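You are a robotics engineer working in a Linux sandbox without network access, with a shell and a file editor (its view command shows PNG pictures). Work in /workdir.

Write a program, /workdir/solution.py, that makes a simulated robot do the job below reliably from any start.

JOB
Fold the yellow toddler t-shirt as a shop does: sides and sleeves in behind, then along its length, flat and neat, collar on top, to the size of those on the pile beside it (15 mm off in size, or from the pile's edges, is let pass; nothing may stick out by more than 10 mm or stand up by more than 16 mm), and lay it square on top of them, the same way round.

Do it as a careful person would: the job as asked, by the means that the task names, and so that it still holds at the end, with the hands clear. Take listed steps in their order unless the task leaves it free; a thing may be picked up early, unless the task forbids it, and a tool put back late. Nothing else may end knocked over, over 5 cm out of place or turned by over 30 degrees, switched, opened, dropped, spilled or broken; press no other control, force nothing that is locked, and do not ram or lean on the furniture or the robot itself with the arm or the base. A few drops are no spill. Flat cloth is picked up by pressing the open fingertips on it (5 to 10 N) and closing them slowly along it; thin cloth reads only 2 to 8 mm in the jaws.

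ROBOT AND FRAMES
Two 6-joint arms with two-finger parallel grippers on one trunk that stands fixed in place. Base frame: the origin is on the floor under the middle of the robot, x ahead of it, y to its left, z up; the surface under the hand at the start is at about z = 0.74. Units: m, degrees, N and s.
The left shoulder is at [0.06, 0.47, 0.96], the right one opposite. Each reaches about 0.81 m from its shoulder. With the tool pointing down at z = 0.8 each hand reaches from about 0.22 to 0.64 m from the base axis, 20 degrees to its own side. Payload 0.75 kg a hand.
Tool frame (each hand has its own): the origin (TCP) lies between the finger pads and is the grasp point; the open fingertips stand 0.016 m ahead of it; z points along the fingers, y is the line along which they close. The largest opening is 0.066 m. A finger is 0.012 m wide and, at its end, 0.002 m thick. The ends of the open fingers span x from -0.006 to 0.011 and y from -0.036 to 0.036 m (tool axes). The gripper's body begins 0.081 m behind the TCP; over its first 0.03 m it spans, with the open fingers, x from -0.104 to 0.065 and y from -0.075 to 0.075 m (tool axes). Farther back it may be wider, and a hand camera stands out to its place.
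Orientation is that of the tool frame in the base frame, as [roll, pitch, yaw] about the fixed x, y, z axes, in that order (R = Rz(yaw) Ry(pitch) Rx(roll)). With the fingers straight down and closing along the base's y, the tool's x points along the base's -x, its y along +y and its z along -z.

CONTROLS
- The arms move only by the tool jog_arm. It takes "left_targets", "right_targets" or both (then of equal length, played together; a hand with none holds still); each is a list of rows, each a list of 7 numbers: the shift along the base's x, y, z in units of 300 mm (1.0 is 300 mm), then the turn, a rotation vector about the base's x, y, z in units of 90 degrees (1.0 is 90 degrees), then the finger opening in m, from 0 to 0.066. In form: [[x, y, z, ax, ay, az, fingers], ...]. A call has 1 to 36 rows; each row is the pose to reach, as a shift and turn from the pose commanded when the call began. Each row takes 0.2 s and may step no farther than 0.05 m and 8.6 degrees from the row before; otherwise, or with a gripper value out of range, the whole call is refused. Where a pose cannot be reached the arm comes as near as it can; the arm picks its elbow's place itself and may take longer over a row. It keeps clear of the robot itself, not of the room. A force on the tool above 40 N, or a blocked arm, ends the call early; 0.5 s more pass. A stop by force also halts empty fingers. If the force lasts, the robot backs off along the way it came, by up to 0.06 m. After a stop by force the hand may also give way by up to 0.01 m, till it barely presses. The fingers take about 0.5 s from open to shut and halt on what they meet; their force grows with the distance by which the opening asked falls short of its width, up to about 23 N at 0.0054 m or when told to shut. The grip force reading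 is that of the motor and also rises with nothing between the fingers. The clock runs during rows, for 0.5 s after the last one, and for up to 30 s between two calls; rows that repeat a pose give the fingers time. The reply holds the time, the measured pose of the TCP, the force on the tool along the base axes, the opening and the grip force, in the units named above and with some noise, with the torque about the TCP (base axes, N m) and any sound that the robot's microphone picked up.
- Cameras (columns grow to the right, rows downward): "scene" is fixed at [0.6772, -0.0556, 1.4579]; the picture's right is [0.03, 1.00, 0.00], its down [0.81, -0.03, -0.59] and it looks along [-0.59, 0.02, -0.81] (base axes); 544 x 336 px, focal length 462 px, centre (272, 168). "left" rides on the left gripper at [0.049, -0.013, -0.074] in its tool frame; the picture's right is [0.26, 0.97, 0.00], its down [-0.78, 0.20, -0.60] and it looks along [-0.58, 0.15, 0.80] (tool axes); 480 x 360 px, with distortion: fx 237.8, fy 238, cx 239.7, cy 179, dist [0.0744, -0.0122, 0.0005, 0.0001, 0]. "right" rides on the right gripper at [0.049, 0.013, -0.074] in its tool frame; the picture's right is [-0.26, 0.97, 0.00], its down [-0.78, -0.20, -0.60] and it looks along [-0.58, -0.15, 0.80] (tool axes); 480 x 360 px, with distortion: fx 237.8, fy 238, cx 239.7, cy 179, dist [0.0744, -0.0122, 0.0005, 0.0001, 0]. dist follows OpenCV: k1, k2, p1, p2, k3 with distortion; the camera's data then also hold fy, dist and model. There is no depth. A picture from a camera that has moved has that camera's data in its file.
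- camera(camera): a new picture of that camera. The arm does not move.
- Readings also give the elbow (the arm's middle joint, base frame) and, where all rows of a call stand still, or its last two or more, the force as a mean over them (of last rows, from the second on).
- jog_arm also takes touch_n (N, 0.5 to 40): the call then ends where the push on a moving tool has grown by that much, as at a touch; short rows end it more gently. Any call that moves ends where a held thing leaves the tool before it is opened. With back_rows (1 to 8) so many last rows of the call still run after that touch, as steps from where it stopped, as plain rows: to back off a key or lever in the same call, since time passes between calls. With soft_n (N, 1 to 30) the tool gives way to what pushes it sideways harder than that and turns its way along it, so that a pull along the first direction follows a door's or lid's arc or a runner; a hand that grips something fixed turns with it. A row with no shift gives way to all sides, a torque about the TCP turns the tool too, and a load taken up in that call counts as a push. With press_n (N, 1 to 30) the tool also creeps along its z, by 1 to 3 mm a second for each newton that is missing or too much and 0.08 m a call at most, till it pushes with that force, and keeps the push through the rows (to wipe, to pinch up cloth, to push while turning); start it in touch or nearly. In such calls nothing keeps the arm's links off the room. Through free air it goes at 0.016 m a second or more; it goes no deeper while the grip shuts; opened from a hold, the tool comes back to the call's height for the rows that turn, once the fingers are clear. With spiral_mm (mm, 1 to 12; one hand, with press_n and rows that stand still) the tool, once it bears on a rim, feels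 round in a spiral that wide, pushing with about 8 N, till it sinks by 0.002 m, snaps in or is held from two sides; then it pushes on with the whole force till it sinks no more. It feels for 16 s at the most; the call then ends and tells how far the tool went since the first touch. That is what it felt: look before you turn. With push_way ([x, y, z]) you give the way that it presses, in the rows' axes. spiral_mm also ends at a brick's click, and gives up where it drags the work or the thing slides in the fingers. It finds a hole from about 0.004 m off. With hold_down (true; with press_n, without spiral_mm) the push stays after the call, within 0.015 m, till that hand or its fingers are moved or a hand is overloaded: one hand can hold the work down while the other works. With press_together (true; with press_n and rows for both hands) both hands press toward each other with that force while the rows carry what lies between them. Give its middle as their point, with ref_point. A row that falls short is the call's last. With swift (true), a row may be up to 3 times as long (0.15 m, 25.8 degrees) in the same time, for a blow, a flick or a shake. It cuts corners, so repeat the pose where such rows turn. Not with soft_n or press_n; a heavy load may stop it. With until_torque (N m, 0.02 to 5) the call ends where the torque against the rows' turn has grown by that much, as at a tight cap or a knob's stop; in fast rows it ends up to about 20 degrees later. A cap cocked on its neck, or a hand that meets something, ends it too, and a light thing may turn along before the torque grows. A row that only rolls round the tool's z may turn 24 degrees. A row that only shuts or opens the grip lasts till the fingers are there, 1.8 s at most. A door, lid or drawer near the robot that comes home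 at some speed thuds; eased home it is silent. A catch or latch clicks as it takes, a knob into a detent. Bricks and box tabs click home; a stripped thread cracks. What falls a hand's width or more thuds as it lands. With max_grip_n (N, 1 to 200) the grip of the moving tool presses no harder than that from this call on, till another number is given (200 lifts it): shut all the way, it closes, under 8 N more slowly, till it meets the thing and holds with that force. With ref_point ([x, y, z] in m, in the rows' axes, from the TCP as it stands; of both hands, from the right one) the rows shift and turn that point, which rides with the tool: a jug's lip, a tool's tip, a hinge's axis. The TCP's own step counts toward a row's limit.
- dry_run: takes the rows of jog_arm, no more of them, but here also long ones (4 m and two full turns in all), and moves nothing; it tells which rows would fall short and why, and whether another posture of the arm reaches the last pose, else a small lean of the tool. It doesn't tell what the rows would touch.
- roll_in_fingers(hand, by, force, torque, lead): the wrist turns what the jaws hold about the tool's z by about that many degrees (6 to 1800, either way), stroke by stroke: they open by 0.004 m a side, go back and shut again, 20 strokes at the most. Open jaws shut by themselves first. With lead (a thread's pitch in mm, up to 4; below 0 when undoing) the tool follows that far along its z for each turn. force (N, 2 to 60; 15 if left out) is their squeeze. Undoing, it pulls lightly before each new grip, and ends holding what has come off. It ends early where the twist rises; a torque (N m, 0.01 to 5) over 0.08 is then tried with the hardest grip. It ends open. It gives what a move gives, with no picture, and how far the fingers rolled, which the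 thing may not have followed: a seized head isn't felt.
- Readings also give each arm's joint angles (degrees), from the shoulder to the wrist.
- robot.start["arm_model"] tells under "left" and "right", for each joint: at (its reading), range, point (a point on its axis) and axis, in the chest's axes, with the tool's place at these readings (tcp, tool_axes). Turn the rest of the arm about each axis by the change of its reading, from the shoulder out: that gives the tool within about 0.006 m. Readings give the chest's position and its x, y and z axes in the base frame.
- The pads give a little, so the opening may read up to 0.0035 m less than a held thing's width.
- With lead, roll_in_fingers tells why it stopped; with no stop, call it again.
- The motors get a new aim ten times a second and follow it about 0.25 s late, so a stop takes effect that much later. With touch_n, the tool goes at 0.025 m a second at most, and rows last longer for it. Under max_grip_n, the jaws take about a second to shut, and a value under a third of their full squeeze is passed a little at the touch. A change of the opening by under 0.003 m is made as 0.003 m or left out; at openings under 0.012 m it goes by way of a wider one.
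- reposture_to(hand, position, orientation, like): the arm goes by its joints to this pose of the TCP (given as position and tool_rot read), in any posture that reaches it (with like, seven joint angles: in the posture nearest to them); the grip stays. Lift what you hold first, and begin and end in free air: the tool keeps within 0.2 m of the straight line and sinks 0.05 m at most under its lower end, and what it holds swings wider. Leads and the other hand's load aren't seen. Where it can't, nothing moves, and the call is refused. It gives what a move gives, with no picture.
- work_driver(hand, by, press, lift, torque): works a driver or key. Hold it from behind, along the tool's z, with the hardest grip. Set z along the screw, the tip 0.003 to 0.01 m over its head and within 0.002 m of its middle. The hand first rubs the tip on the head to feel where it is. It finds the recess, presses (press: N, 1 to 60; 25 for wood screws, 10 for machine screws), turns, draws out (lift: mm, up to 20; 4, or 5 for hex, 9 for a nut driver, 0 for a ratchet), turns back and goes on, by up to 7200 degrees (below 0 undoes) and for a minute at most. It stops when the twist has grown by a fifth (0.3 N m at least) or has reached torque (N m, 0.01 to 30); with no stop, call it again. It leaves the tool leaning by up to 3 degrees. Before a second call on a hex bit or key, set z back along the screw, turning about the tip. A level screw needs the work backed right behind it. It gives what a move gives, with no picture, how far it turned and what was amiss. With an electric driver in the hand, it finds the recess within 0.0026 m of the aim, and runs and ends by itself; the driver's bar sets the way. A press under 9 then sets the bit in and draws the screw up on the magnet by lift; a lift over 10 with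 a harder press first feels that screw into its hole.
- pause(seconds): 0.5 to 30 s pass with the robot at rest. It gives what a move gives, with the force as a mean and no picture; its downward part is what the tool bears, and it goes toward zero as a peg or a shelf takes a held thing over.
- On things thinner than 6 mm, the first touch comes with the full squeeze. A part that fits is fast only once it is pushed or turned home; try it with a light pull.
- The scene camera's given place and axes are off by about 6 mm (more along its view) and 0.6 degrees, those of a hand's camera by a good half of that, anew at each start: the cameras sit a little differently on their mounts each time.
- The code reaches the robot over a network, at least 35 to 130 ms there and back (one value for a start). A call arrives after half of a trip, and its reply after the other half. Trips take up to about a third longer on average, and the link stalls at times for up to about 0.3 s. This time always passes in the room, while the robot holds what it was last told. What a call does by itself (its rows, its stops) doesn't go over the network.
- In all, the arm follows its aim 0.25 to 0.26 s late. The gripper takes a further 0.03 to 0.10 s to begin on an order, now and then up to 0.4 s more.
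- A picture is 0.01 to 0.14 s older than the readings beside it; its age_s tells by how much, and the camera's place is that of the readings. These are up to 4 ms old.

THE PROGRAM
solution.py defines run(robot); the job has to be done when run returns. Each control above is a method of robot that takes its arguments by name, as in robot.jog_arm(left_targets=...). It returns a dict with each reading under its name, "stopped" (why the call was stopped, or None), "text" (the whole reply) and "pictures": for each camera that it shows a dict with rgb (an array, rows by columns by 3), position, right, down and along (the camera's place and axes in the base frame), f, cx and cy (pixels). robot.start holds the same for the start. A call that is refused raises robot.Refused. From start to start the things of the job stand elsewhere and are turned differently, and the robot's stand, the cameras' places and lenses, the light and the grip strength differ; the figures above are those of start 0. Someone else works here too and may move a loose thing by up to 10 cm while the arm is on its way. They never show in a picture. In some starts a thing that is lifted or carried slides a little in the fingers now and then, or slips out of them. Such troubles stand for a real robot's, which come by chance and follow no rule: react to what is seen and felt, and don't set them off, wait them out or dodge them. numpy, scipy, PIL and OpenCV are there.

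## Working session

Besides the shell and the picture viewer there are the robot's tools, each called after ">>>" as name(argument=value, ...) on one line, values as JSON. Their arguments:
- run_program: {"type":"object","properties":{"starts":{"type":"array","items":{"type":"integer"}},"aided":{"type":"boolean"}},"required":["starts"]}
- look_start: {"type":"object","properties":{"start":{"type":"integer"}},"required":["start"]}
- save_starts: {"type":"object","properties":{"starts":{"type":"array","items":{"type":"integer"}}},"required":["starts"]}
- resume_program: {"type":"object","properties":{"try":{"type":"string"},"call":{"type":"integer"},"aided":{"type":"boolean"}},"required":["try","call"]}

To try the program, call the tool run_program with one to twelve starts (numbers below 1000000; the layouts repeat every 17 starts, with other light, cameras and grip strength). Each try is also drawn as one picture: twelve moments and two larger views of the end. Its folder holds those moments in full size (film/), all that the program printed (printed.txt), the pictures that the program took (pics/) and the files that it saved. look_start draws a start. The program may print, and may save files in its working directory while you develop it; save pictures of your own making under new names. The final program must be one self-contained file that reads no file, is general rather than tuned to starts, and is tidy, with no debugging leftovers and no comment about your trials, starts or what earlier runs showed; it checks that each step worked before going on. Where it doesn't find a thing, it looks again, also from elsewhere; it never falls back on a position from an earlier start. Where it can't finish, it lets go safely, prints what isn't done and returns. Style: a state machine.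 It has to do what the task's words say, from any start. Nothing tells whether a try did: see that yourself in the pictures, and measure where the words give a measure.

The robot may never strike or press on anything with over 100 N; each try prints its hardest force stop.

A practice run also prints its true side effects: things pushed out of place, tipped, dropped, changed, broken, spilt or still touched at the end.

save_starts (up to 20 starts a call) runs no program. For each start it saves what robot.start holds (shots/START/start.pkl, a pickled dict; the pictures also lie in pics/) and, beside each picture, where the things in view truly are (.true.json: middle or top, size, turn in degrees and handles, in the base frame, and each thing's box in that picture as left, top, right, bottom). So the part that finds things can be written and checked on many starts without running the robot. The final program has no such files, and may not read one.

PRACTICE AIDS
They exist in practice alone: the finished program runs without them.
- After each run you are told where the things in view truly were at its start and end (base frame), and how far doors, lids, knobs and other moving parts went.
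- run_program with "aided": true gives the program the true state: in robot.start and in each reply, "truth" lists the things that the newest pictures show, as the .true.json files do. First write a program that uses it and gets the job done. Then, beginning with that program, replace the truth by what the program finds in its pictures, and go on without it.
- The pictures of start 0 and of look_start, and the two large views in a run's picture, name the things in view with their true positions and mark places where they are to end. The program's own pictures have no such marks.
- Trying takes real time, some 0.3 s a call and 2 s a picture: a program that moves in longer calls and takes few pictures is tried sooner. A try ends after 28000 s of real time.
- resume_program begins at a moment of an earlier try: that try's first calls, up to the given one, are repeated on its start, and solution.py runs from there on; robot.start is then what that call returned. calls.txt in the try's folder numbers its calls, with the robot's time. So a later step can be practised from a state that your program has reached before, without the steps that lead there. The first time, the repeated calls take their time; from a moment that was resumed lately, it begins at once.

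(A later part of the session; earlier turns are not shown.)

View /tmp/a.png

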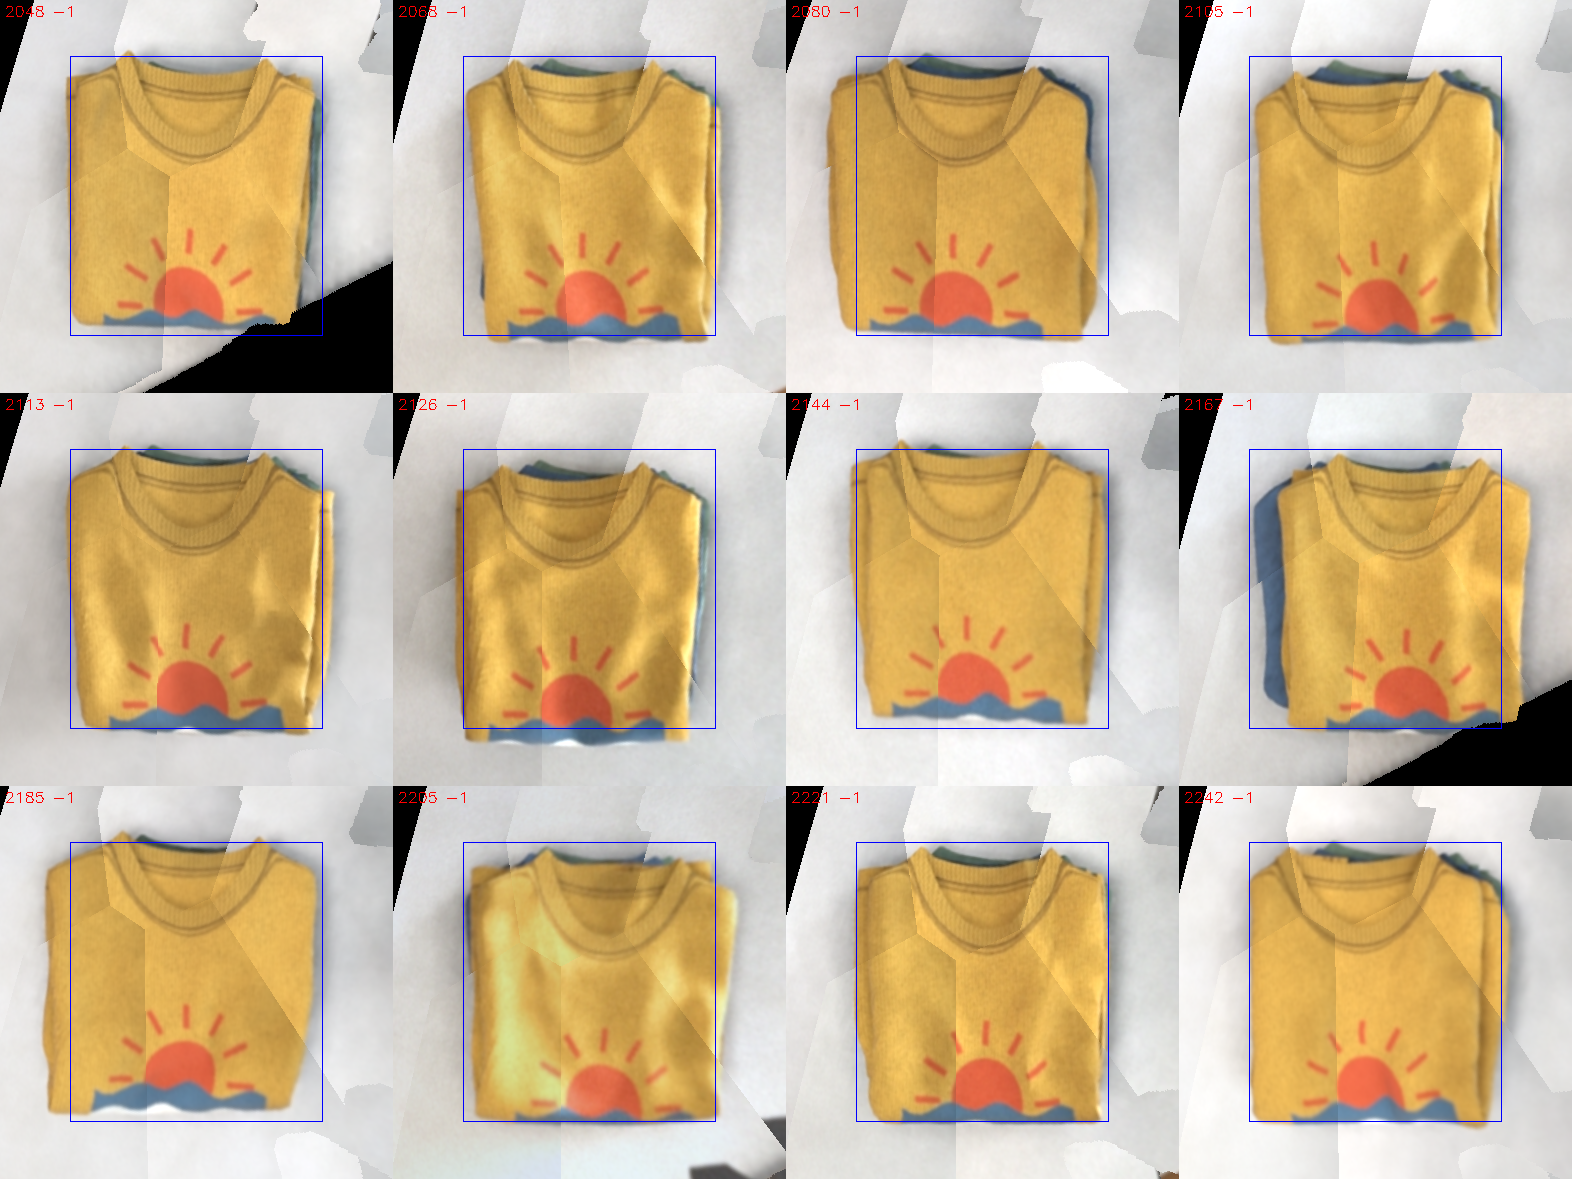

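```bash
cd /workdir/dev/final; wc -l *.py; cat a_motion.py
```

```text
  306 a_motion.py
  382 b_vision.py
  706 c_job.py
   53 d_dev.py
    2 e_variants.py
 1449 total
"""Fold a flat t-shirt as a shop does and lay it on the pile beside it.

The shirt lies face down. It is drawn to where both arms reach it, its sides and sleeves are folded in and
its hem is laid over the collar. The pack is then slid next to the pile, turned over onto it, which brings
the collar on top, and patted flat. Units are metres and, unless a name says otherwise, degrees.
"""
import copy
import math
from collections import Counter, namedtuple

import cv2
import numpy as np
import scipy.ndimage as ndi
from scipy.spatial.transform import Rotation

UP = np.array([0.0, 0.0, 1.0])
TABLE = 0.74
OPEN = 0.066
TIP = 0.016            # from the TCP to the fingertips
WRIST = 0.200 + TIP    # from the wrist to the fingertips
REACH = 0.591          # from the shoulder to the wrist
STAND = 0.17           # x of the front of the robot's own stand
PAD_GIVE = 0.00008     # per N of grip

# Where the fingertips are, how the tool is turned, its opening, and its downward push and level pull in N.
Pose = namedtuple("Pose", "tip rot grip push pull", defaults=(OPEN, 0.0, 0 * UP))


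# ---------------------------------------------------------------- geometry

def unit(vector):
    return np.asarray(vector, float) / np.linalg.norm(vector)


def rotation(vector):
    return cv2.Rodrigues(np.asarray(vector, float))[0]


def rotation_vector(matrix):
    return Rotation.from_matrix(matrix).as_rotvec()


def about(axis, degrees):
    return rotation(np.multiply(axis, math.radians(degrees)))


def plane(radians):
    return rotation(UP * radians)[:2, :2]


def level_grid(xs, ys, z):
    return np.stack(np.broadcast_arrays(xs[:, None], ys[None], z), -1)


def attitude(yaw, lean=0.0):
    """The tool pointing down with its camera looking along yaw, leant ahead by the given angle."""
    return about(UP, yaw) @ about([0, 1, 0], -lean) @ np.diag([-1.0, 1.0, -1.0])


def tilt(rot, toward, degrees):
    """Swing the fingers toward a level direction."""
    return about(np.cross(toward, UP), degrees) @ rot


def blend(a, b, share):
    mixed = Pose(*(x + (y - x) * share for x, y in zip(a, b)))
    return mixed._replace(rot=rotation(rotation_vector(b.rot @ a.rot.T) * share) @ a.rot)


class Frame:
    """Level axes: u runs along the yaw, v to its left (side 1) or right (side -1), z upward."""

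    def __init__(self, origin, yaw, side=1, z=TABLE):
        self.o, self.yaw, self.side = np.array([origin[0], origin[1], z]), yaw, side
        self.axes = about(UP, yaw) * [1, side, 1]
        self.U, self.V = self.axes[:, 0], self.axes[:, 1]
        self.pose = [origin[0], origin[1], math.radians(yaw)]

    @classmethod
    def fitted(cls, fit, side=1, z=TABLE):
        return cls(fit[:2], math.degrees(math.remainder(fit[2], math.tau)), side, z)

    def at(self, u, v, z=0.0):
        return self.o + self.axes @ [u, v, z]

    def local(self, points):
        return (points[..., :2] - self.o[:2]) @ self.axes[:2, :2]

    def place(self, polygon):
        return polygon @ plane(self.pose[2]).T + self.o[:2]

    def moved(self, u, v, turn=0.0):
        return Frame(self.at(u, v), self.yaw + self.side * turn, self.side, self.o[2])

    def grid(self, us, vs, z):
        return level_grid(us, vs, z) @ self.axes.T + self.o

    def rear(self, size):
        """The least x of a rectangle about the origin."""
        return self.o[0] - abs(self.axes[0, :2]) @ size / 2

    def facing(self, side):
        return Frame(self.o, self.yaw, side, self.o[2])


# ---------------------------------------------------------------- arms

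class Arm:
    """Kinematics of one arm, with its calibration and what its soft joints lose on the way to a pose."""
    JOINTS = [0, 1, 3, 4, 5, 6]
    SAG = np.radians([0, 0.14, 0.14, 0.6, 0.6, 0])               # per N m of weight
    FRICTION = np.radians([0.24, 0.63, 0.46, 0.12, 0.06, 0.31])
    GIVE = 1 / np.array([200, 250, 200, 65, 65, 16])             # rad per N m

    def __init__(self, name, start):
        self.name, self.side = name, 1 if name == "left" else -1
        model, chest = start["arm_model"][name], np.array(start["chest position"])
        self.q0 = np.radians(model["at"])[self.JOINTS]
        self.limits = np.radians(model["range"])[self.JOINTS]
        self.points = np.array(model["point"])[self.JOINTS] + chest
        self.axes = np.array([unit(axis) for axis in np.array(model["axis"])[self.JOINTS]])
        self.tcp0 = np.array(model["tcp"]) + chest
        self.rot0 = Rotation.from_matrix(np.array(model["tool_axes"]).T).as_matrix()
        self.shoulder = self.points[1]
        self.offsets, self.mount = np.zeros(6), np.zeros(6)
        self.take(start)
        self.resync(OPEN)
        place, axes = camera_pose(start["pictures"][name])
        self.camera = (self.read_rot.T @ (place - self.read_tcp), self.read_rot.T @ axes)

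    def take(self, reply):
        self.q = np.radians(reply[self.name + "_joint angles"])[self.JOINTS]
        self.read_tcp = np.array(reply[self.name + "_position"], float)
        self.read_rot = Rotation.from_euler("xyz", reply[self.name + "_tool_rot"], degrees=True).as_matrix()
        self.opening, self.force = reply[self.name + "_opening"], np.array(reply[self.name + "_ft_force"])
        self.thickness = self.opening + PAD_GIVE * reply[self.name + "_finger_force"]

    def resync(self, grip):
        """Go on from where the arm stands."""
        self.stick, self.bias, self.q_goal = np.zeros(6), np.zeros(6), self.q.copy()
        self.sent = self.command(Pose(*self.where(), grip))

    def forward(self, q):
        """The TCP, the tool's rotation, the Jacobian and the torques of the arm's weight."""
        rot, shift, points, axes = np.eye(3), np.zeros(3), [], []
        for point, axis, angle in zip(self.points, self.axes, q - self.q0):
            points.append(rot @ point + shift)
            axes.append(rot @ axis)
            turn = rotation(axis * angle)
            rot, shift = rot @ turn, shift + rot @ (point - turn @ point)
        points, axes, tcp, rot = np.array(points), np.array(axes), rot @ self.tcp0 + shift, rot @ self.rot0
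        torques = np.zeros(6)
        for middle, weight, n in (((points[1] + points[2]) / 2, 7.8, 2), ((points[2] + points[4]) / 2, 8.8, 4),
                                  (points[4] + 0.09 * rot[:, 2], 7.8, 6)):
            lever = middle - points[:n]
            torques[:n] += weight * (lever[:, 0] * axes[:n, 1] - lever[:, 1] * axes[:n, 0])
        return tcp, rot, np.vstack([np.cross(axes, tcp - points).T, axes.T]), torques

    def inverse(self, tcp, rot, q):
        """Joint angles near q for a pose of the TCP, and by how much they miss it."""
        weights = np.array([1, 1, 1, 0.2, 0.2, 0.2])
        for _ in range(40):
            at, turned, jacobian, _ = self.forward(q)
            miss = weights * np.r_[tcp - at, cv2.Rodrigues(rot @ turned.T)[0].ravel()]
            if np.linalg.norm(miss) < 1e-4:
                break
            jacobian = jacobian * weights[:, None]
            step = jacobian.T @ np.linalg.solve(jacobian @ jacobian.T + 2e-5 * np.eye(6), miss)
            q = np.clip(q + step * 0.3 / max(0.3, np.abs(step).max()), *self.limits.T)
        return q, np.linalg.norm(miss)

    def where(self):
        """The calibrated place of the fingertips and rotation of the tool."""
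        (tcp0, rot0), (tcp1, rot1) = self.forward(self.q)[:2], self.forward(self.q + self.offsets)[:2]
        rot = rot1 @ rot0.T @ self.read_rot
        return self.read_tcp + tcp1 - tcp0 + TIP * rot[:, 2], rot

    def error(self):
        tip, rot = self.where()
        return np.r_[self.goal.tip - tip, rotation_vector(self.goal.rot @ rot.T)]

    def learn(self, share):
        """Take a share of the present error out of the commands to come."""
        error = self.error()
        self.bias += share * np.r_[error[:3] - np.cross(error[3:], TIP * self.goal.rot[:, 2]), error[3:]]

    def command(self, pose):
        """What to ask of the TCP so that the arm comes to rest at the pose."""
        last = self.q_goal + self.offsets
        q, self.miss = self.inverse(pose.tip - TIP * pose.rot[:, 2], pose.rot, last)
        if self.miss > 0.002: LOG(f"   IK miss {self.name} {self.miss:.4f} {np.degrees(q).round(0)}")  # DEV
        if self.miss > 0.002 and np.abs(q - last).max() > 0.6:
            q = last
        jacobian, torques = self.forward(q)[2:]
        q = q - self.offsets
        self.stick = np.clip(self.stick + 2 * (q - self.q_goal), -self.FRICTION, self.FRICTION)
        self.q_goal, self.goal = q, pose
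        load = (pose.pull - pose.push * UP) @ jacobian[:3]
        tcp, rot = self.forward(q - self.SAG * torques + self.stick + self.GIVE * load)[:2]
        return tcp + self.bias[:3], rotation(self.bias[3:]) @ rot

    def rows(self, path, longest=1.0):
        """The rows of one call along a path, no step longer than that many times the robot's limit."""
        (tcp0, rot0), rows = self.sent, []
        for pose in path:
            tcp, rot = self.command(pose)
            shift, turn = tcp - self.sent[0], rotation_vector(rot @ self.sent[1].T)
            share = 1 / max(1, np.linalg.norm(shift) / 0.049 / longest, np.linalg.norm(turn) / 0.148 / longest)
            tcp, rot = self.sent = self.sent[0] + share * shift, rotation(share * turn) @ self.sent[1]
            row = np.r_[(tcp - tcp0) / 0.3, rotation_vector(rot @ rot0.T) / (math.pi / 2), np.clip(pose.grip, 0, OPEN)]
            rows.append(row.tolist())
        return rows

    def within_reach(self, tip, rot, axis=None):
        """Lean the tool outward (about an axis, if given) till the wrist is in reach."""
        out = np.cross(tip - self.shoulder, UP)
        axis = unit(out) if axis is None else axis * np.sign(axis @ out)
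        for lean in np.arange(0, 60, 0.5):
            leant = about(axis, lean) @ rot
            if np.linalg.norm(tip - WRIST * leant[:, 2] - self.shoulder) <= REACH:
                break
        return leant

    def shifted(self, shift, **changes):
        return self.goal._replace(tip=self.goal.tip + shift, **changes)


class Rig:
    """Both arms and the cameras."""

    def __init__(self, robot):
        self.robot = robot
        self.arms = [Arm(name, robot.start) for name in ("left", "right")]
        self.scene = View(robot.start["pictures"]["scene"])

    def other(self, arm):
        return self.arms[arm is self.arms[0]]

    def play(self, paths, learn=0.0):
        """Run a path of poses for each given arm. False if the robot stopped or fell short."""
        count = max(len(path) for path in paths.values())
        size = math.ceil(count / math.ceil(count / 36))
        for k in range(0, count, size):
            reply = self.robot.jog_arm(**{arm.name + "_targets": arm.rows(path[k:k + size]) for arm, path in paths.items()})
            for arm in self.arms:
                arm.take(reply)
            dev_jog(self, paths, reply)  # DEV
            if reply["stopped"] or "out of reach" in reply["text"]:
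                for arm in paths:
                    arm.resync(arm.goal.grip)
                return False
        for arm in paths:
            arm.learn(learn)
        return True

    def go(self, *stages, step=0.045, turn=8.0, rows=1, hold=0, learn=0.0):
        """Move the arms together in straight lines through stages, each a pose for every arm that moves."""
        paths = {arm: [arm.goal] for arm in stages[0]}
        for stage in stages:
            starts, count = {arm: path[-1] for arm, path in paths.items()}, rows
            for arm, goal in stage.items():
                angle = np.degrees(np.linalg.norm(rotation_vector(goal.rot @ starts[arm].rot.T)))
                count = max(count, math.ceil(np.linalg.norm(goal.tip - starts[arm].tip) / step), math.ceil(angle / turn))
            for arm, goal in stage.items():
                paths[arm] += [blend(starts[arm], goal, (k + 1) / count) for k in range(count)]
        paths = {arm: [pose._replace(rot=arm.within_reach(pose.tip, pose.rot)) for pose in path[1:] + path[-1:] * hold]
                 for arm, path in paths.items()}
        return self.play(paths, learn)

    def hover(self, *stages):
        """Come to rest right at the last stage, ready for close work."""
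        return self.go(*stages, hold=1, learn=1) or self.go(stages[-1], hold=1, learn=1)

    def steer(self, arm):
        """Make up for what friction has held the hand back in a level move."""
        bias = arm.bias.copy()
        for _ in range(2):
            error = arm.error() * [1, 1, 0, 0, 0, 1]
            if np.linalg.norm(error[:2]) < 0.0025 and abs(error[5]) < math.radians(1.2):
                break
            arm.bias += error
            self.go({arm: arm.goal}, rows=2)
        arm.bias = bias

    def can_reach(self, arm, poses):
        ghost = copy.copy(arm)
        for pose in poses:
            ghost.command(pose)
            if ghost.miss > 0.002 or ghost.q_goal[4] < math.radians(12):
                return False
        reply = self.robot.dry_run(**{arm.name + "_targets": copy.copy(arm).rows(poses, longest=math.inf)})
        dev_dry(reply)  # DEV
        return "every row is in reach" in reply["text"]

    def see(self, arm=None):
        """A picture from an arm's camera, or from the scene camera."""
        name = arm.name if arm else "scene"
        reply = self.robot.camera(camera=name)
        dev_pic(arm, name, reply)  # DEV
        return View(reply["pictures"][name], arm, np.zeros(6) if arm else self.scene.nudge)

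    def look(self, poses):
        self.go(poses)
        return [self.see(arm) for arm in poses]
```

```bash
cd /workdir/dev/final; cat b_vision.py
```

```text
# ---------------------------------------------------------------- pictures

def camera_pose(picture):
    axes = np.array([picture["right"], picture["down"], picture["along"]]).T
    return np.array(picture["position"], float), Rotation.from_matrix(axes).as_matrix()


def patches(mask, least):
    """The mask without its specks."""
    labels, count = ndi.label(ndi.binary_opening(mask))
    keep = np.bincount(labels.ravel(), minlength=count + 1) >= least
    keep[0] = False
    return keep[labels]


def blur(image, sigma):
    return cv2.GaussianBlur(image.astype(np.float32), (0, 0), sigma)


class View:
    """One picture, its colour masks and the pose of its camera."""

    def __init__(self, picture, arm=None, nudge=np.zeros(6)):
        self.arm, self.nudge, self.given = arm, nudge, camera_pose(picture)
        self.K = np.array([[picture["f"], 0, picture["cx"]], [0, picture.get("fy", picture["f"]), picture["cy"]], [0, 0, 1.0]])
        self.dist = np.array(picture.get("dist", np.zeros(5)), float)
        if arm:
            self.q, self.opening = arm.q.copy(), arm.opening
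            tcp, tool, jacobian, _ = arm.forward(arm.q)
            self.chain = np.zeros((6, 12))    # how the camera moves with the arm's calibration
            self.chain[:3, :6] = jacobian[:3] + np.cross(jacobian[3:].T, self.given[0] - tcp).T
            self.chain[3:, :6] = jacobian[3:]
            self.chain[:3, 6:9] = self.chain[3:, 9:] = tool
        self.place()

        rgb = blur(picture["rgb"], 0.7)
        top, low = rgb.max(2), rgb.min(2)
        pale = (low > 0.62 * top) & (top > 0.6 * np.percentile(top, 97))
        white = np.median(rgb[pale], 0) if pale.sum() > 500 else np.full(3, np.percentile(top, 97) * 0.9)
        self.rgb = rgb = rgb / white
        r, g, b = rgb.transpose(2, 0, 1)
        self.yellow = patches((g - b > 0.22 * r) & (1.65 * g - b > 0.78 * r) & (g < r) & (r > 0.45), 200)
        self.blue = patches((b > 1.3 * r) & (b > 1.05 * g) & (b > 0.2), 200)
        self.dark = (rgb.max(2) < 0.55) & ~self.blue & ~self.yellow
        self.table = (rgb.min(2) > 0.5) & (rgb.min(2) > 0.75 * rgb.max(2))
        black = ndi.binary_opening(self.dark & (g < 0.36) & (g < 1.12 * r + 0.02), iterations=3)
        self.hand = ndi.binary_dilation(patches(black, 3000), iterations=2)

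    def place(self):
        """Update the camera's pose from the arm's calibration."""
        c, rot = self.given
        if self.arm:
            tcp0, rot0 = self.arm.forward(self.q)[:2]
            tcp1, rot1 = self.arm.forward(self.q + self.arm.offsets)[:2]
            c = tcp1 + rot1 @ (rot0.T @ (c - tcp0) + self.arm.mount[:3])
            rot = rot1 @ rotation(self.arm.mount[3:]) @ rot0.T @ rot
        self.c, self.rot = c + self.nudge[:3], rotation(self.nudge[3:]) @ rot

    def rays(self, pixels):
        if not len(pixels):
            return np.zeros((0, 3))
        flat = cv2.undistortPointsIter(pixels.reshape(-1, 1, 2).astype(float), self.K, self.dist, None, None, (3, 20, 1e-8))
        return np.c_[flat.reshape(-1, 2), np.ones(len(pixels))]

    def hit(self, rays, z):
        rays = rays @ self.rot.T
        return self.c + rays * ((z - self.c[2]) / np.minimum(rays[:, 2], -1e-3))[:, None]

    def project(self, points):
        """Pixels of points given in the camera's axes."""
        flat = points[..., :2] / np.maximum(points[..., 2:], 1e-3)
        r2 = np.minimum((flat * flat).sum(-1, keepdims=True), 4)
        return flat * (1 + self.dist[0] * r2 + self.dist[1] * r2 * r2) * self.K[[0, 1], [0, 1]] + self.K[:2, 2]

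    def sample(self, image, grid):
        """What an image of this view holds at a grid of points in the room."""
        pixels = self.project((grid - self.c) @ self.rot).astype(np.float32)
        return cv2.remap(image.astype(np.float32), pixels[..., 0], pixels[..., 1], cv2.INTER_LINEAR)

    def yellow_share(self, frame, us, vs):
        """How much of a patch of the table, given by its spans in a frame, shows yellow."""
        return self.sample(self.yellow, frame.grid(np.linspace(*us, 21), np.linspace(*vs, 5), 0.003)).mean()

    def border(self, mask, tone, ground):
        """Rays through the border of a mask where the ground lies beyond it, and rays a pixel farther along it."""
        contours = cv2.findContours(mask.astype(np.uint8), cv2.RETR_EXTERNAL, cv2.CHAIN_APPROX_NONE)[0]
        if not contours:
            return np.zeros((2, 0, 3))
        at = np.concatenate([contour[::2, 0] for contour in contours])
        gy, gx = np.gradient(blur(mask, 2))
        out = -np.c_[gx[at[:, 1], at[:, 0]], gy[at[:, 1], at[:, 0]]]
        out /= np.linalg.norm(out, axis=1)[:, None] + 1e-9
        line = (at[:, None] + np.arange(-4, 5.1, 0.5)[None, :, None] * out[:, None]).astype(np.float32)
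        profile = cv2.remap(tone, line[..., 0], line[..., 1], cv2.INTER_LINEAR)
        inner, outer = profile[:, :3].mean(1)[:, None], profile[:, -3:].mean(1)[:, None]
        shift = 0.5 * np.clip((profile - outer) / np.maximum(inner - outer, 1e-3), 0, 1).sum(1) - 4.25
        good = cv2.remap(ground.astype(np.uint8), line[:, -4:, 0], line[:, -4:, 1], cv2.INTER_NEAREST).all(1)
        good &= (line.min(1) > 1).all(1) & (line.max(1) < np.array(mask.shape[::-1]) - 2).all(1)
        edge, along = (at + shift[:, None] * out)[good], out[good, ::-1] * [-1, 1]
        return np.array([self.rays(edge), self.rays(edge + along)])

    def yellow_border(self, on_pile=False):
        ground = ~(self.hand | self.yellow) if on_pile else self.table
        return self.border(self.yellow, self.rgb[..., 1] - self.rgb[..., 2], ground)

    def blue_border(self):
        r, g, b = self.rgb.transpose(2, 0, 1)
        return self.border(self.blue, b - (r + g) / 2, ~(self.hand | self.yellow | self.blue) & (r < 1.4 * b))

    def edges(self, border, z, radius):
        """Rows of x, y and the outward normal along a border that is rounded about the height z."""
        points, ahead = self.hit(border[0], z), self.hit(border[1], z)
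        normal = (ahead - points)[:, 1::-1] * [-1, 1]
        normal /= np.linalg.norm(normal, axis=1)[:, None] + 1e-12
        slant = ((points - self.c)[:, :2] * normal).sum(1) / (self.c[2] - z)
        rows = np.c_[points[:, :2] - normal * radius * (np.hypot(1, slant) - 1)[:, None], normal]
        return rows[np.linalg.norm(points - self.c, axis=1) < 3 * (self.c[2] - z)]

    def fingertips(self):
        """Pairs of a fingertip's corner and the ray on which it shows, both in the tool frame."""
        found, (c, rot) = [], self.arm.camera
        for side in (-1, 1):
            corner = np.array([0.0076, side * (self.opening / 2 + 0.0011), 0.0181])
            at, behind = self.project((np.array([corner, corner + [0, side * 0.002, -0.004]]) - c) @ rot)
            origin = at.astype(int) - [38, 48]
            patch = self.rgb[origin[1]:origin[1] + 76, origin[0]:origin[0] + 76].max(2)
            dark = patch < 0.55 * np.percentile(patch, 70)
            blobs, count = ndi.label(ndi.binary_opening(dark))
            if count == 1 and 0.02 < dark.mean() < 0.45:
                pixels = np.argwhere(dark & ndi.binary_dilation(blobs > 0, iterations=3))[:, ::-1]
                ahead = pixels @ unit(at - behind)
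                end = origin + pixels[ahead > ahead.max() - 1.5].mean(0)
                found.append((corner, unit(rot @ self.rays(end[None])[0])))
        return found

    def seams(self, grid):
        """How much darker than its surroundings the yellow cloth is at these points."""
        cloth = cv2.erode(self.yellow.astype(np.float32), np.ones((3, 3)))
        red = self.rgb[..., 0] * cloth
        around = blur(red, 4) / (blur(cloth, 4) + 1e-6)
        return self.sample(np.clip(cloth - red / (around + 1e-6), -0.06, 0.06), grid)


def yellow_edges(views, cloth):
    return np.concatenate([view.edges(view.yellow_border(), TABLE + cloth.height, cloth.radius) for view in views])


def blue_edges(views, top):
    return np.concatenate([view.edges(view.blue_border(), top - 0.009, 0.008) for view in views])


def near(edges, point, radius):
    return edges[np.linalg.norm(edges[:, :2] - point[:2], axis=1) < radius]


def largest_patch(views, colour, z):
    """Middle and area of the largest patch of a colour, seen as lying at the height z."""
    grid = level_grid(np.arange(0.0, 1.0, 0.005), np.arange(-0.9, 0.9, 0.005), z)
    votes = sum(view.sample(np.where(getattr(view, colour), 1.0, np.where(view.dark, 0.0, -0.9)), grid)
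                * (np.linalg.norm(grid - view.c, axis=-1) < 2.5 * (view.c[2] - z)) for view in views)
    labels, count = ndi.label(votes > 0)
    if not count:
        return np.zeros(2), 0.0
    patch = labels == 1 + np.bincount(labels.ravel())[1:].argmax()
    return grid[patch].mean(0)[:2], patch.sum() * 0.005 ** 2


def relief(views, frame):
    """Heights over a frame, from where the views' textures agree. Returns u, v and the height as grids."""
    steps = np.arange(-0.12, 0.12, 0.004 / 3)
    ground, textures = frame.grid(steps, steps, 0.0), []
    for view in views:
        tone = np.log(view.rgb.mean(2) + 0.04)
        detail = blur(tone, 0.6) - blur(tone, 3)
        textures.append((view, detail / np.sqrt(blur(detail ** 2, 3) + 1e-5), ~ndi.binary_dilation(view.hand, iterations=4)))
    heights, scores = np.arange(-0.009, 0.066, 0.0015), []
    for z in heights:
        free = np.array([view.sample(mask, ground + z * UP) > 0.99 for view, _, mask in textures])
        tones = np.array([view.sample(detail, ground + z * UP) for view, detail, _ in textures]) * free
        pairs = free.sum(0) * (free.sum(0) - 1)
        scores.append(blur(tones.sum(0) ** 2 - (tones ** 2).sum(0), 4) / (blur(pairs, 4) + 1))
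    scores = ndi.gaussian_filter1d(np.array(scores), 1, axis=0)
    return *np.meshgrid(steps, steps, indexing="ij"), np.where(scores.max(0) > 0.15, heights[scores.argmax(0)], np.nan)


def find_collar(views, frame, z):
    """Where the neck's seams show near the frame's far end: how clearly, and the neck's u and v."""
    cell, half = 0.001, 75
    us, vs = np.arange(-0.06, 0.2, cell), np.arange(-0.14, 0.14, cell)
    grid = frame.grid(us, vs, z)
    dark = sum(view.seams(grid) for view in views) / np.maximum(sum(view.sample(~view.hand, grid) for view in views), 1)
    front, back = np.linspace(-0.055, 0.055, 50), np.linspace(-0.036, 0.036, 20)
    seams = [np.c_[-0.059 + 11.5 * front ** 2 + 500 * front ** 4, front], np.c_[-0.016 + 2.5 * back ** 2, back]]
    found = []
    for turn in range(-15, 16, 3):
        stamp = np.zeros((2 * half + 1,) * 2, np.float32)
        lines = [np.round((seam @ plane(math.radians(turn)).T / cell + half)[:, ::-1] * 8).astype(np.int32) for seam in seams]
        cv2.polylines(stamp, lines, False, 1, 1, shift=3)
        _, score, _, (j, i) = cv2.minMaxLoc(cv2.matchTemplate(dark, blur(stamp / stamp.sum(), 1.5), cv2.TM_CCORR))
        found.append((score, us[i + half], vs[j + half]))
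    return max(found)


def extents(views, pile, half):
    """How far the shirt on the pile reaches from the pile's middle: to either side (v > 0 first) in its
    fold's half and its collar's half, and with its fold on either side. Unseen edges count as flush."""
    edges = near(np.concatenate([view.edges(view.yellow_border(True), pile.o[2] + 0.012, 0.009) for view in views]), pile.o, 0.18)
    (u, v), (out_u, out_v) = (pile.local(edges) - [0, 0.002]).T, (edges[:, 2:] @ pile.axes[:2, :2]).T

    def edge(where, values, flush):
        return np.median(values[where]) if where.sum() > 3 else flush

    sides = [[edge((sign * out_v > 0.7) & (sign * v > 0.05) & (abs(u - middle) < 0.03), sign * v, half[1])
              for middle in (-0.05, 0.05)] for sign in (1, -1)]
    fold = [edge((out_u < -0.7) & (u < -0.05) & (abs(v - middle) < 0.015), -u, half[0]) for middle in (0.07, -0.07)]
    return np.array(sides), np.array(fold)


# ---------------------------------------------------------------- outlines

# Half outline of a flat toddler t-shirt: along it from the hem, and across from its middle.
PATTERN = np.array([[0, 0], [0, 150.3], [233, 150.4], [217, 188], [298.5, 239.4], [311, 225.7], [350, 155.4], [389.4, 61.8],
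                    [400.5, 50.3], [389.3, 27.7], [385.7, 0]]) / 1000
LENGTH, NECK, HEM_CORNER, CUFF = PATTERN[8, 0], PATTERN[10, 0], PATTERN[1, 1], PATTERN[4, 1]
# Half outlines, in shares of length and width, of a folded shirt: on the pile, and face down as it is made.
FOLDED = np.array([[-0.5, 0], [-0.487, 0.29], [-0.455, 0.445], [-0.395, 0.48], [0.335, 0.5], [0.4, 0.43], [0.447, 0.315],
                   [0.5, 0.265], [0.47, 0.15], [0.46, 0]])
PACKED = np.array([[-0.5, 0], [-0.5, 0.44], [-0.46, 0.5], [0.41, 0.5], [0.43, 0.45], [0.45, 0.33], [0.5, 0.28],
                   [0.455, 0.15], [0.44, 0]])
FOLDED_SIZE = (0.195, 0.176)    # roughly; the pile is measured


def joined(left, right):
    return np.vstack([left, right[-2:0:-1] * [1, -1]])


def half_outline(hem=None, top=None):
    """One side of the shirt: flat, or folded in along a line at these distances from the middle."""
    if hem is None:
        return PATTERN
    shoulder = np.interp(top, PATTERN[7:5:-1, 1], PATTERN[7:5:-1, 0])
    return np.vstack([[[0, 0], [0, hem], [shoulder, top]], PATTERN[7:]])


def strip_outline(left_hem, left_top, right_hem, right_top, short):
    """The shirt with both sides in, less a length at its lower end."""
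    polygon = joined(half_outline(left_hem, left_top), half_outline(right_hem, right_top))
    polygon[polygon[:, 0] == 0, 0] = short
    return polygon


def pack_outline(length, width):
    return joined(PACKED, PACKED) * [length, width]


def pile_outline(length, width):
    return joined(FOLDED, FOLDED) * [length, width]


def off_outline(points, polygon):
    """Signed distance of points from a polygon (outside > 0) and the outward normals there."""
    sides = np.roll(polygon, -1, 0) - polygon
    gaps = points[:, None] - polygon
    gaps = gaps - np.clip((gaps * sides).sum(-1) / (sides * sides).sum(-1), 0, 1)[..., None] * sides
    lengths = np.linalg.norm(gaps, axis=-1)
    point, side = np.arange(len(points)), lengths.argmin(1)
    normal = (sides[:, ::-1] * [-1, 1] / np.linalg.norm(sides, axis=1)[:, None])[side]
    return lengths[point, side] * np.sign((gaps[point, side] * normal).sum(1)), normal


def match(edges, polygon, pose):
    """How far each edge point lies outside the polygon at that pose, and whether it faces the same way."""
    turn = plane(pose[2])
    miss, normal = off_outline((edges[:, :2] - pose[:2]) @ turn, polygon)
    return miss, (normal * (edges[:, 2:] @ turn)).sum(1) > 0.7


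def fit_outline(edges, shape, guess, slack, search=0.0):
    """Fit x, y, yaw (radians) and the sizes of shape(*sizes) to edge points, after a search of shifts
    up to the given one. Returns them with the edge points that agree."""
    guess, slack = np.array(guess, float), np.array(slack, float)
    fit = guess.copy()
    if len(edges) < 10:
        return fit, edges[:0]
    if search:
        few = edges[::1 + len(edges) // 80]
        steps = np.arange(-round(search / 0.008), round(search / 0.008) + 1) * 0.008
        shifts = np.stack(np.meshgrid(steps, steps, [0], [0]), -1).reshape(-1, 4)
        miss, same = match((few - shifts[:, None]).reshape(-1, 4), shape(*fit[3:]), fit)
        score = (same * np.exp(-(miss / 0.007) ** 2)).reshape(len(shifts), -1).mean(1)
        fit[:2] += shifts[np.argmax(score - 0.05 * (shifts ** 2).sum(1) / search ** 2), :2]
    for width in (0.015, 0.012, 0.008, 0.006, 0.004, 0.004, 0.003):
        miss, same = match(edges, shape(*fit[3:]), fit)
        changes = [match(edges, shape(*other[3:]), other)[0] - miss for other in fit + 1e-5 * np.eye(len(fit))]
        slopes = np.clip(np.array(changes).T / 1e-5, -2, 2)
        weight = same * (1 + (miss / width) ** 2) ** -2 / (0.004 ** 2 + width ** 2)
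        fit -= np.linalg.solve(slopes.T @ (slopes * weight[:, None]) + np.diag(slack ** -2),
                               slopes.T @ (miss * weight) + (fit - guess) / slack ** 2)
    miss, same = match(edges, shape(*fit[3:]), fit)
    return fit, edges[same & (abs(miss) < 0.004)]


def fit_pile(edges, middle):
    """Fit a folded shirt that may be turned any way."""
    edges = near(edges, middle, 0.18)
    yaw = np.angle(((edges[:, 2] + 1j * edges[:, 3]) ** 4).sum()) / 4
    fits = [fit_outline(edges, pile_outline, [*middle, yaw + k * math.pi / 2, *FOLDED_SIZE], [0.05, 0.05, 0.2, 0.01, 0.01])
            for k in (0, 1, -1, 2)]
    scores = [np.exp(-(match(good, pile_outline(*fit[3:]), fit)[0] / 0.002) ** 2).sum() for fit, good in fits]
    LOG(f"    turns {np.round(scores)}")  # DEV
    return fits[np.argmax(scores)]


def rough_pose(views, polygon, yaws):
    """The pose (x, y, yaw in radians) at which a shirt's outline best covers the yellow, and how well it does."""
    cell, half, middle = 0.01, 32, np.array([LENGTH / 2, 0])
    xs, ys = np.arange(-0.1, 1.1, cell), np.arange(-0.8, 0.8, cell)
    votes = sum(view.sample(np.where(view.yellow, 1.0, np.where(view.dark, 0.0, -1.0)), level_grid(xs, ys, TABLE)) for view in views)
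    votes, found = np.clip(votes, -1.5, 1.5).astype(np.float32), []
    for yaw in np.radians(yaws):
        stamp, shape = np.zeros((2 * half + 1,) * 2, np.float32), (polygon - middle) @ plane(yaw).T
        cv2.fillPoly(stamp, [np.round((shape[:, ::-1] / cell + half) * 8).astype(np.int32)], 1, shift=3)
        _, score, _, (j, i) = cv2.minMaxLoc(cv2.matchTemplate(votes, stamp / stamp.sum(), cv2.TM_CCORR))
        found.append((score, [*([xs[i + half], ys[j + half]] - plane(yaw) @ middle), yaw]))
    score, pose = max(found)
    return pose, score


ARM_SPREAD = np.r_[np.radians([1.0, 0.6, 0.6, 3.0, 1.5, 2.0]), [0.003] * 3, np.radians([0.3] * 3)]
HAND_SPREAD = np.r_[[0.001] * 3, np.radians([0.15] * 3)]
SCENE_SPREAD = np.r_[[0.008] * 3, np.radians([0.7] * 3)]


def calibrate(sightings, arms):
    """Fit the flat shirt's pose in each sighting (views and a rough pose) together with the errors of the arms'
    joints and of the cameras. Returns the last pose and the share of its border points that agree."""
    polygon, poses = joined(PATTERN, PATTERN), np.array([pose for _, pose in sightings], float)
    views = [(k, view, view.yellow_border()[0, ::2]) for k, (group, _) in enumerate(sightings) for view in group]
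    tips = [(view.arm, *tip) for _, view, _ in views if view.arm and view.opening > 0.02 for tip in view.fingertips()]
    first_arm, first_view = poses.size, poses.size + 12 * len(arms)
    spread = np.concatenate([np.ones(first_arm)] + [ARM_SPREAD] * len(arms)
                            + [HAND_SPREAD if view.arm else SCENE_SPREAD for _, view, _ in views])
    for width in (0.03, 0.03, 0.02, 0.015, 0.01, 0.007, 0.005, 0.003, 0.002, 0.002, 0.002, 0.002):
        now = np.concatenate([np.zeros(first_arm)] + [np.r_[arm.offsets, arm.mount] for arm in arms]
                             + [view.nudge for _, view, _ in views])
        normal_matrix, pull, last_misses = np.diag(spread ** -2), -now / spread ** 2, []
        for n, (k, view, rays) in enumerate(views):
            view.place()
            points, turn = view.hit(rays, TABLE + 0.003), plane(poses[k, 2])
            lever, sight = points[:, :2] - poses[k, :2], points - view.c
            miss, out = off_outline(lever @ turn, polygon)
            out = out @ turn.T
            shift = np.c_[out, -(out * sight[:, :2]).sum(1) / sight[:, 2]]
            twist = np.c_[shift, np.cross(sight, shift)]
            slopes = np.zeros((len(points), len(spread)))
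            slopes[:, 3 * k:3 * k + 3] = np.c_[-out, out[:, 0] * lever[:, 1] - out[:, 1] * lever[:, 0]]
            slopes[:, first_view + 6 * n:][:, :6] = twist
            if view.arm:
                slopes[:, first_arm + 12 * arms.index(view.arm):][:, :12] = twist @ view.chain
            noise = 0.0015 + np.linalg.norm(sight, axis=1) * np.linalg.norm(shift, axis=1) / view.K[0, 0]
            weight = (noise ** 2 + width ** 2) ** -1 * (1 + (miss / (1.5 * width)) ** 2) ** -2
            normal_matrix += slopes.T @ (slopes * weight[:, None])
            pull -= slopes.T @ (miss * weight)
            if k == len(poses) - 1:
                last_misses += abs(miss[abs(miss) < 0.1]).tolist()
        for arm, corner, ray in tips:
            ray, sight = rotation(arm.mount[3:]) @ ray, corner - arm.camera[0] - arm.mount[:3]
            across = np.eye(3) - np.outer(ray, ray)
            miss, slopes = across @ sight, np.c_[across, np.cross(np.eye(3), sight).T]
            weight = 0.001 ** -2 * (1 + miss @ miss / (0.7 * width) ** 2) ** -2
            k = first_arm + 12 * arms.index(arm) + 6
            normal_matrix[k:k + 6, k:k + 6] += weight * slopes.T @ slopes
            pull[k:k + 6] += weight * slopes.T @ miss
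        step = np.linalg.solve(normal_matrix, pull)
        poses += step[:first_arm].reshape(-1, 3)
        for arm, change in zip(arms, step[first_arm:first_view].reshape(-1, 12)):
            arm.offsets, arm.mount = arm.offsets + change[:6], arm.mount + change[6:]
        for (_, view, _), change in zip(views, step[first_view:].reshape(-1, 6)):
            view.nudge = view.nudge + change
    return poses[-1], sum(miss < 0.004 for miss in last_misses) / max(len(last_misses), 1)
```

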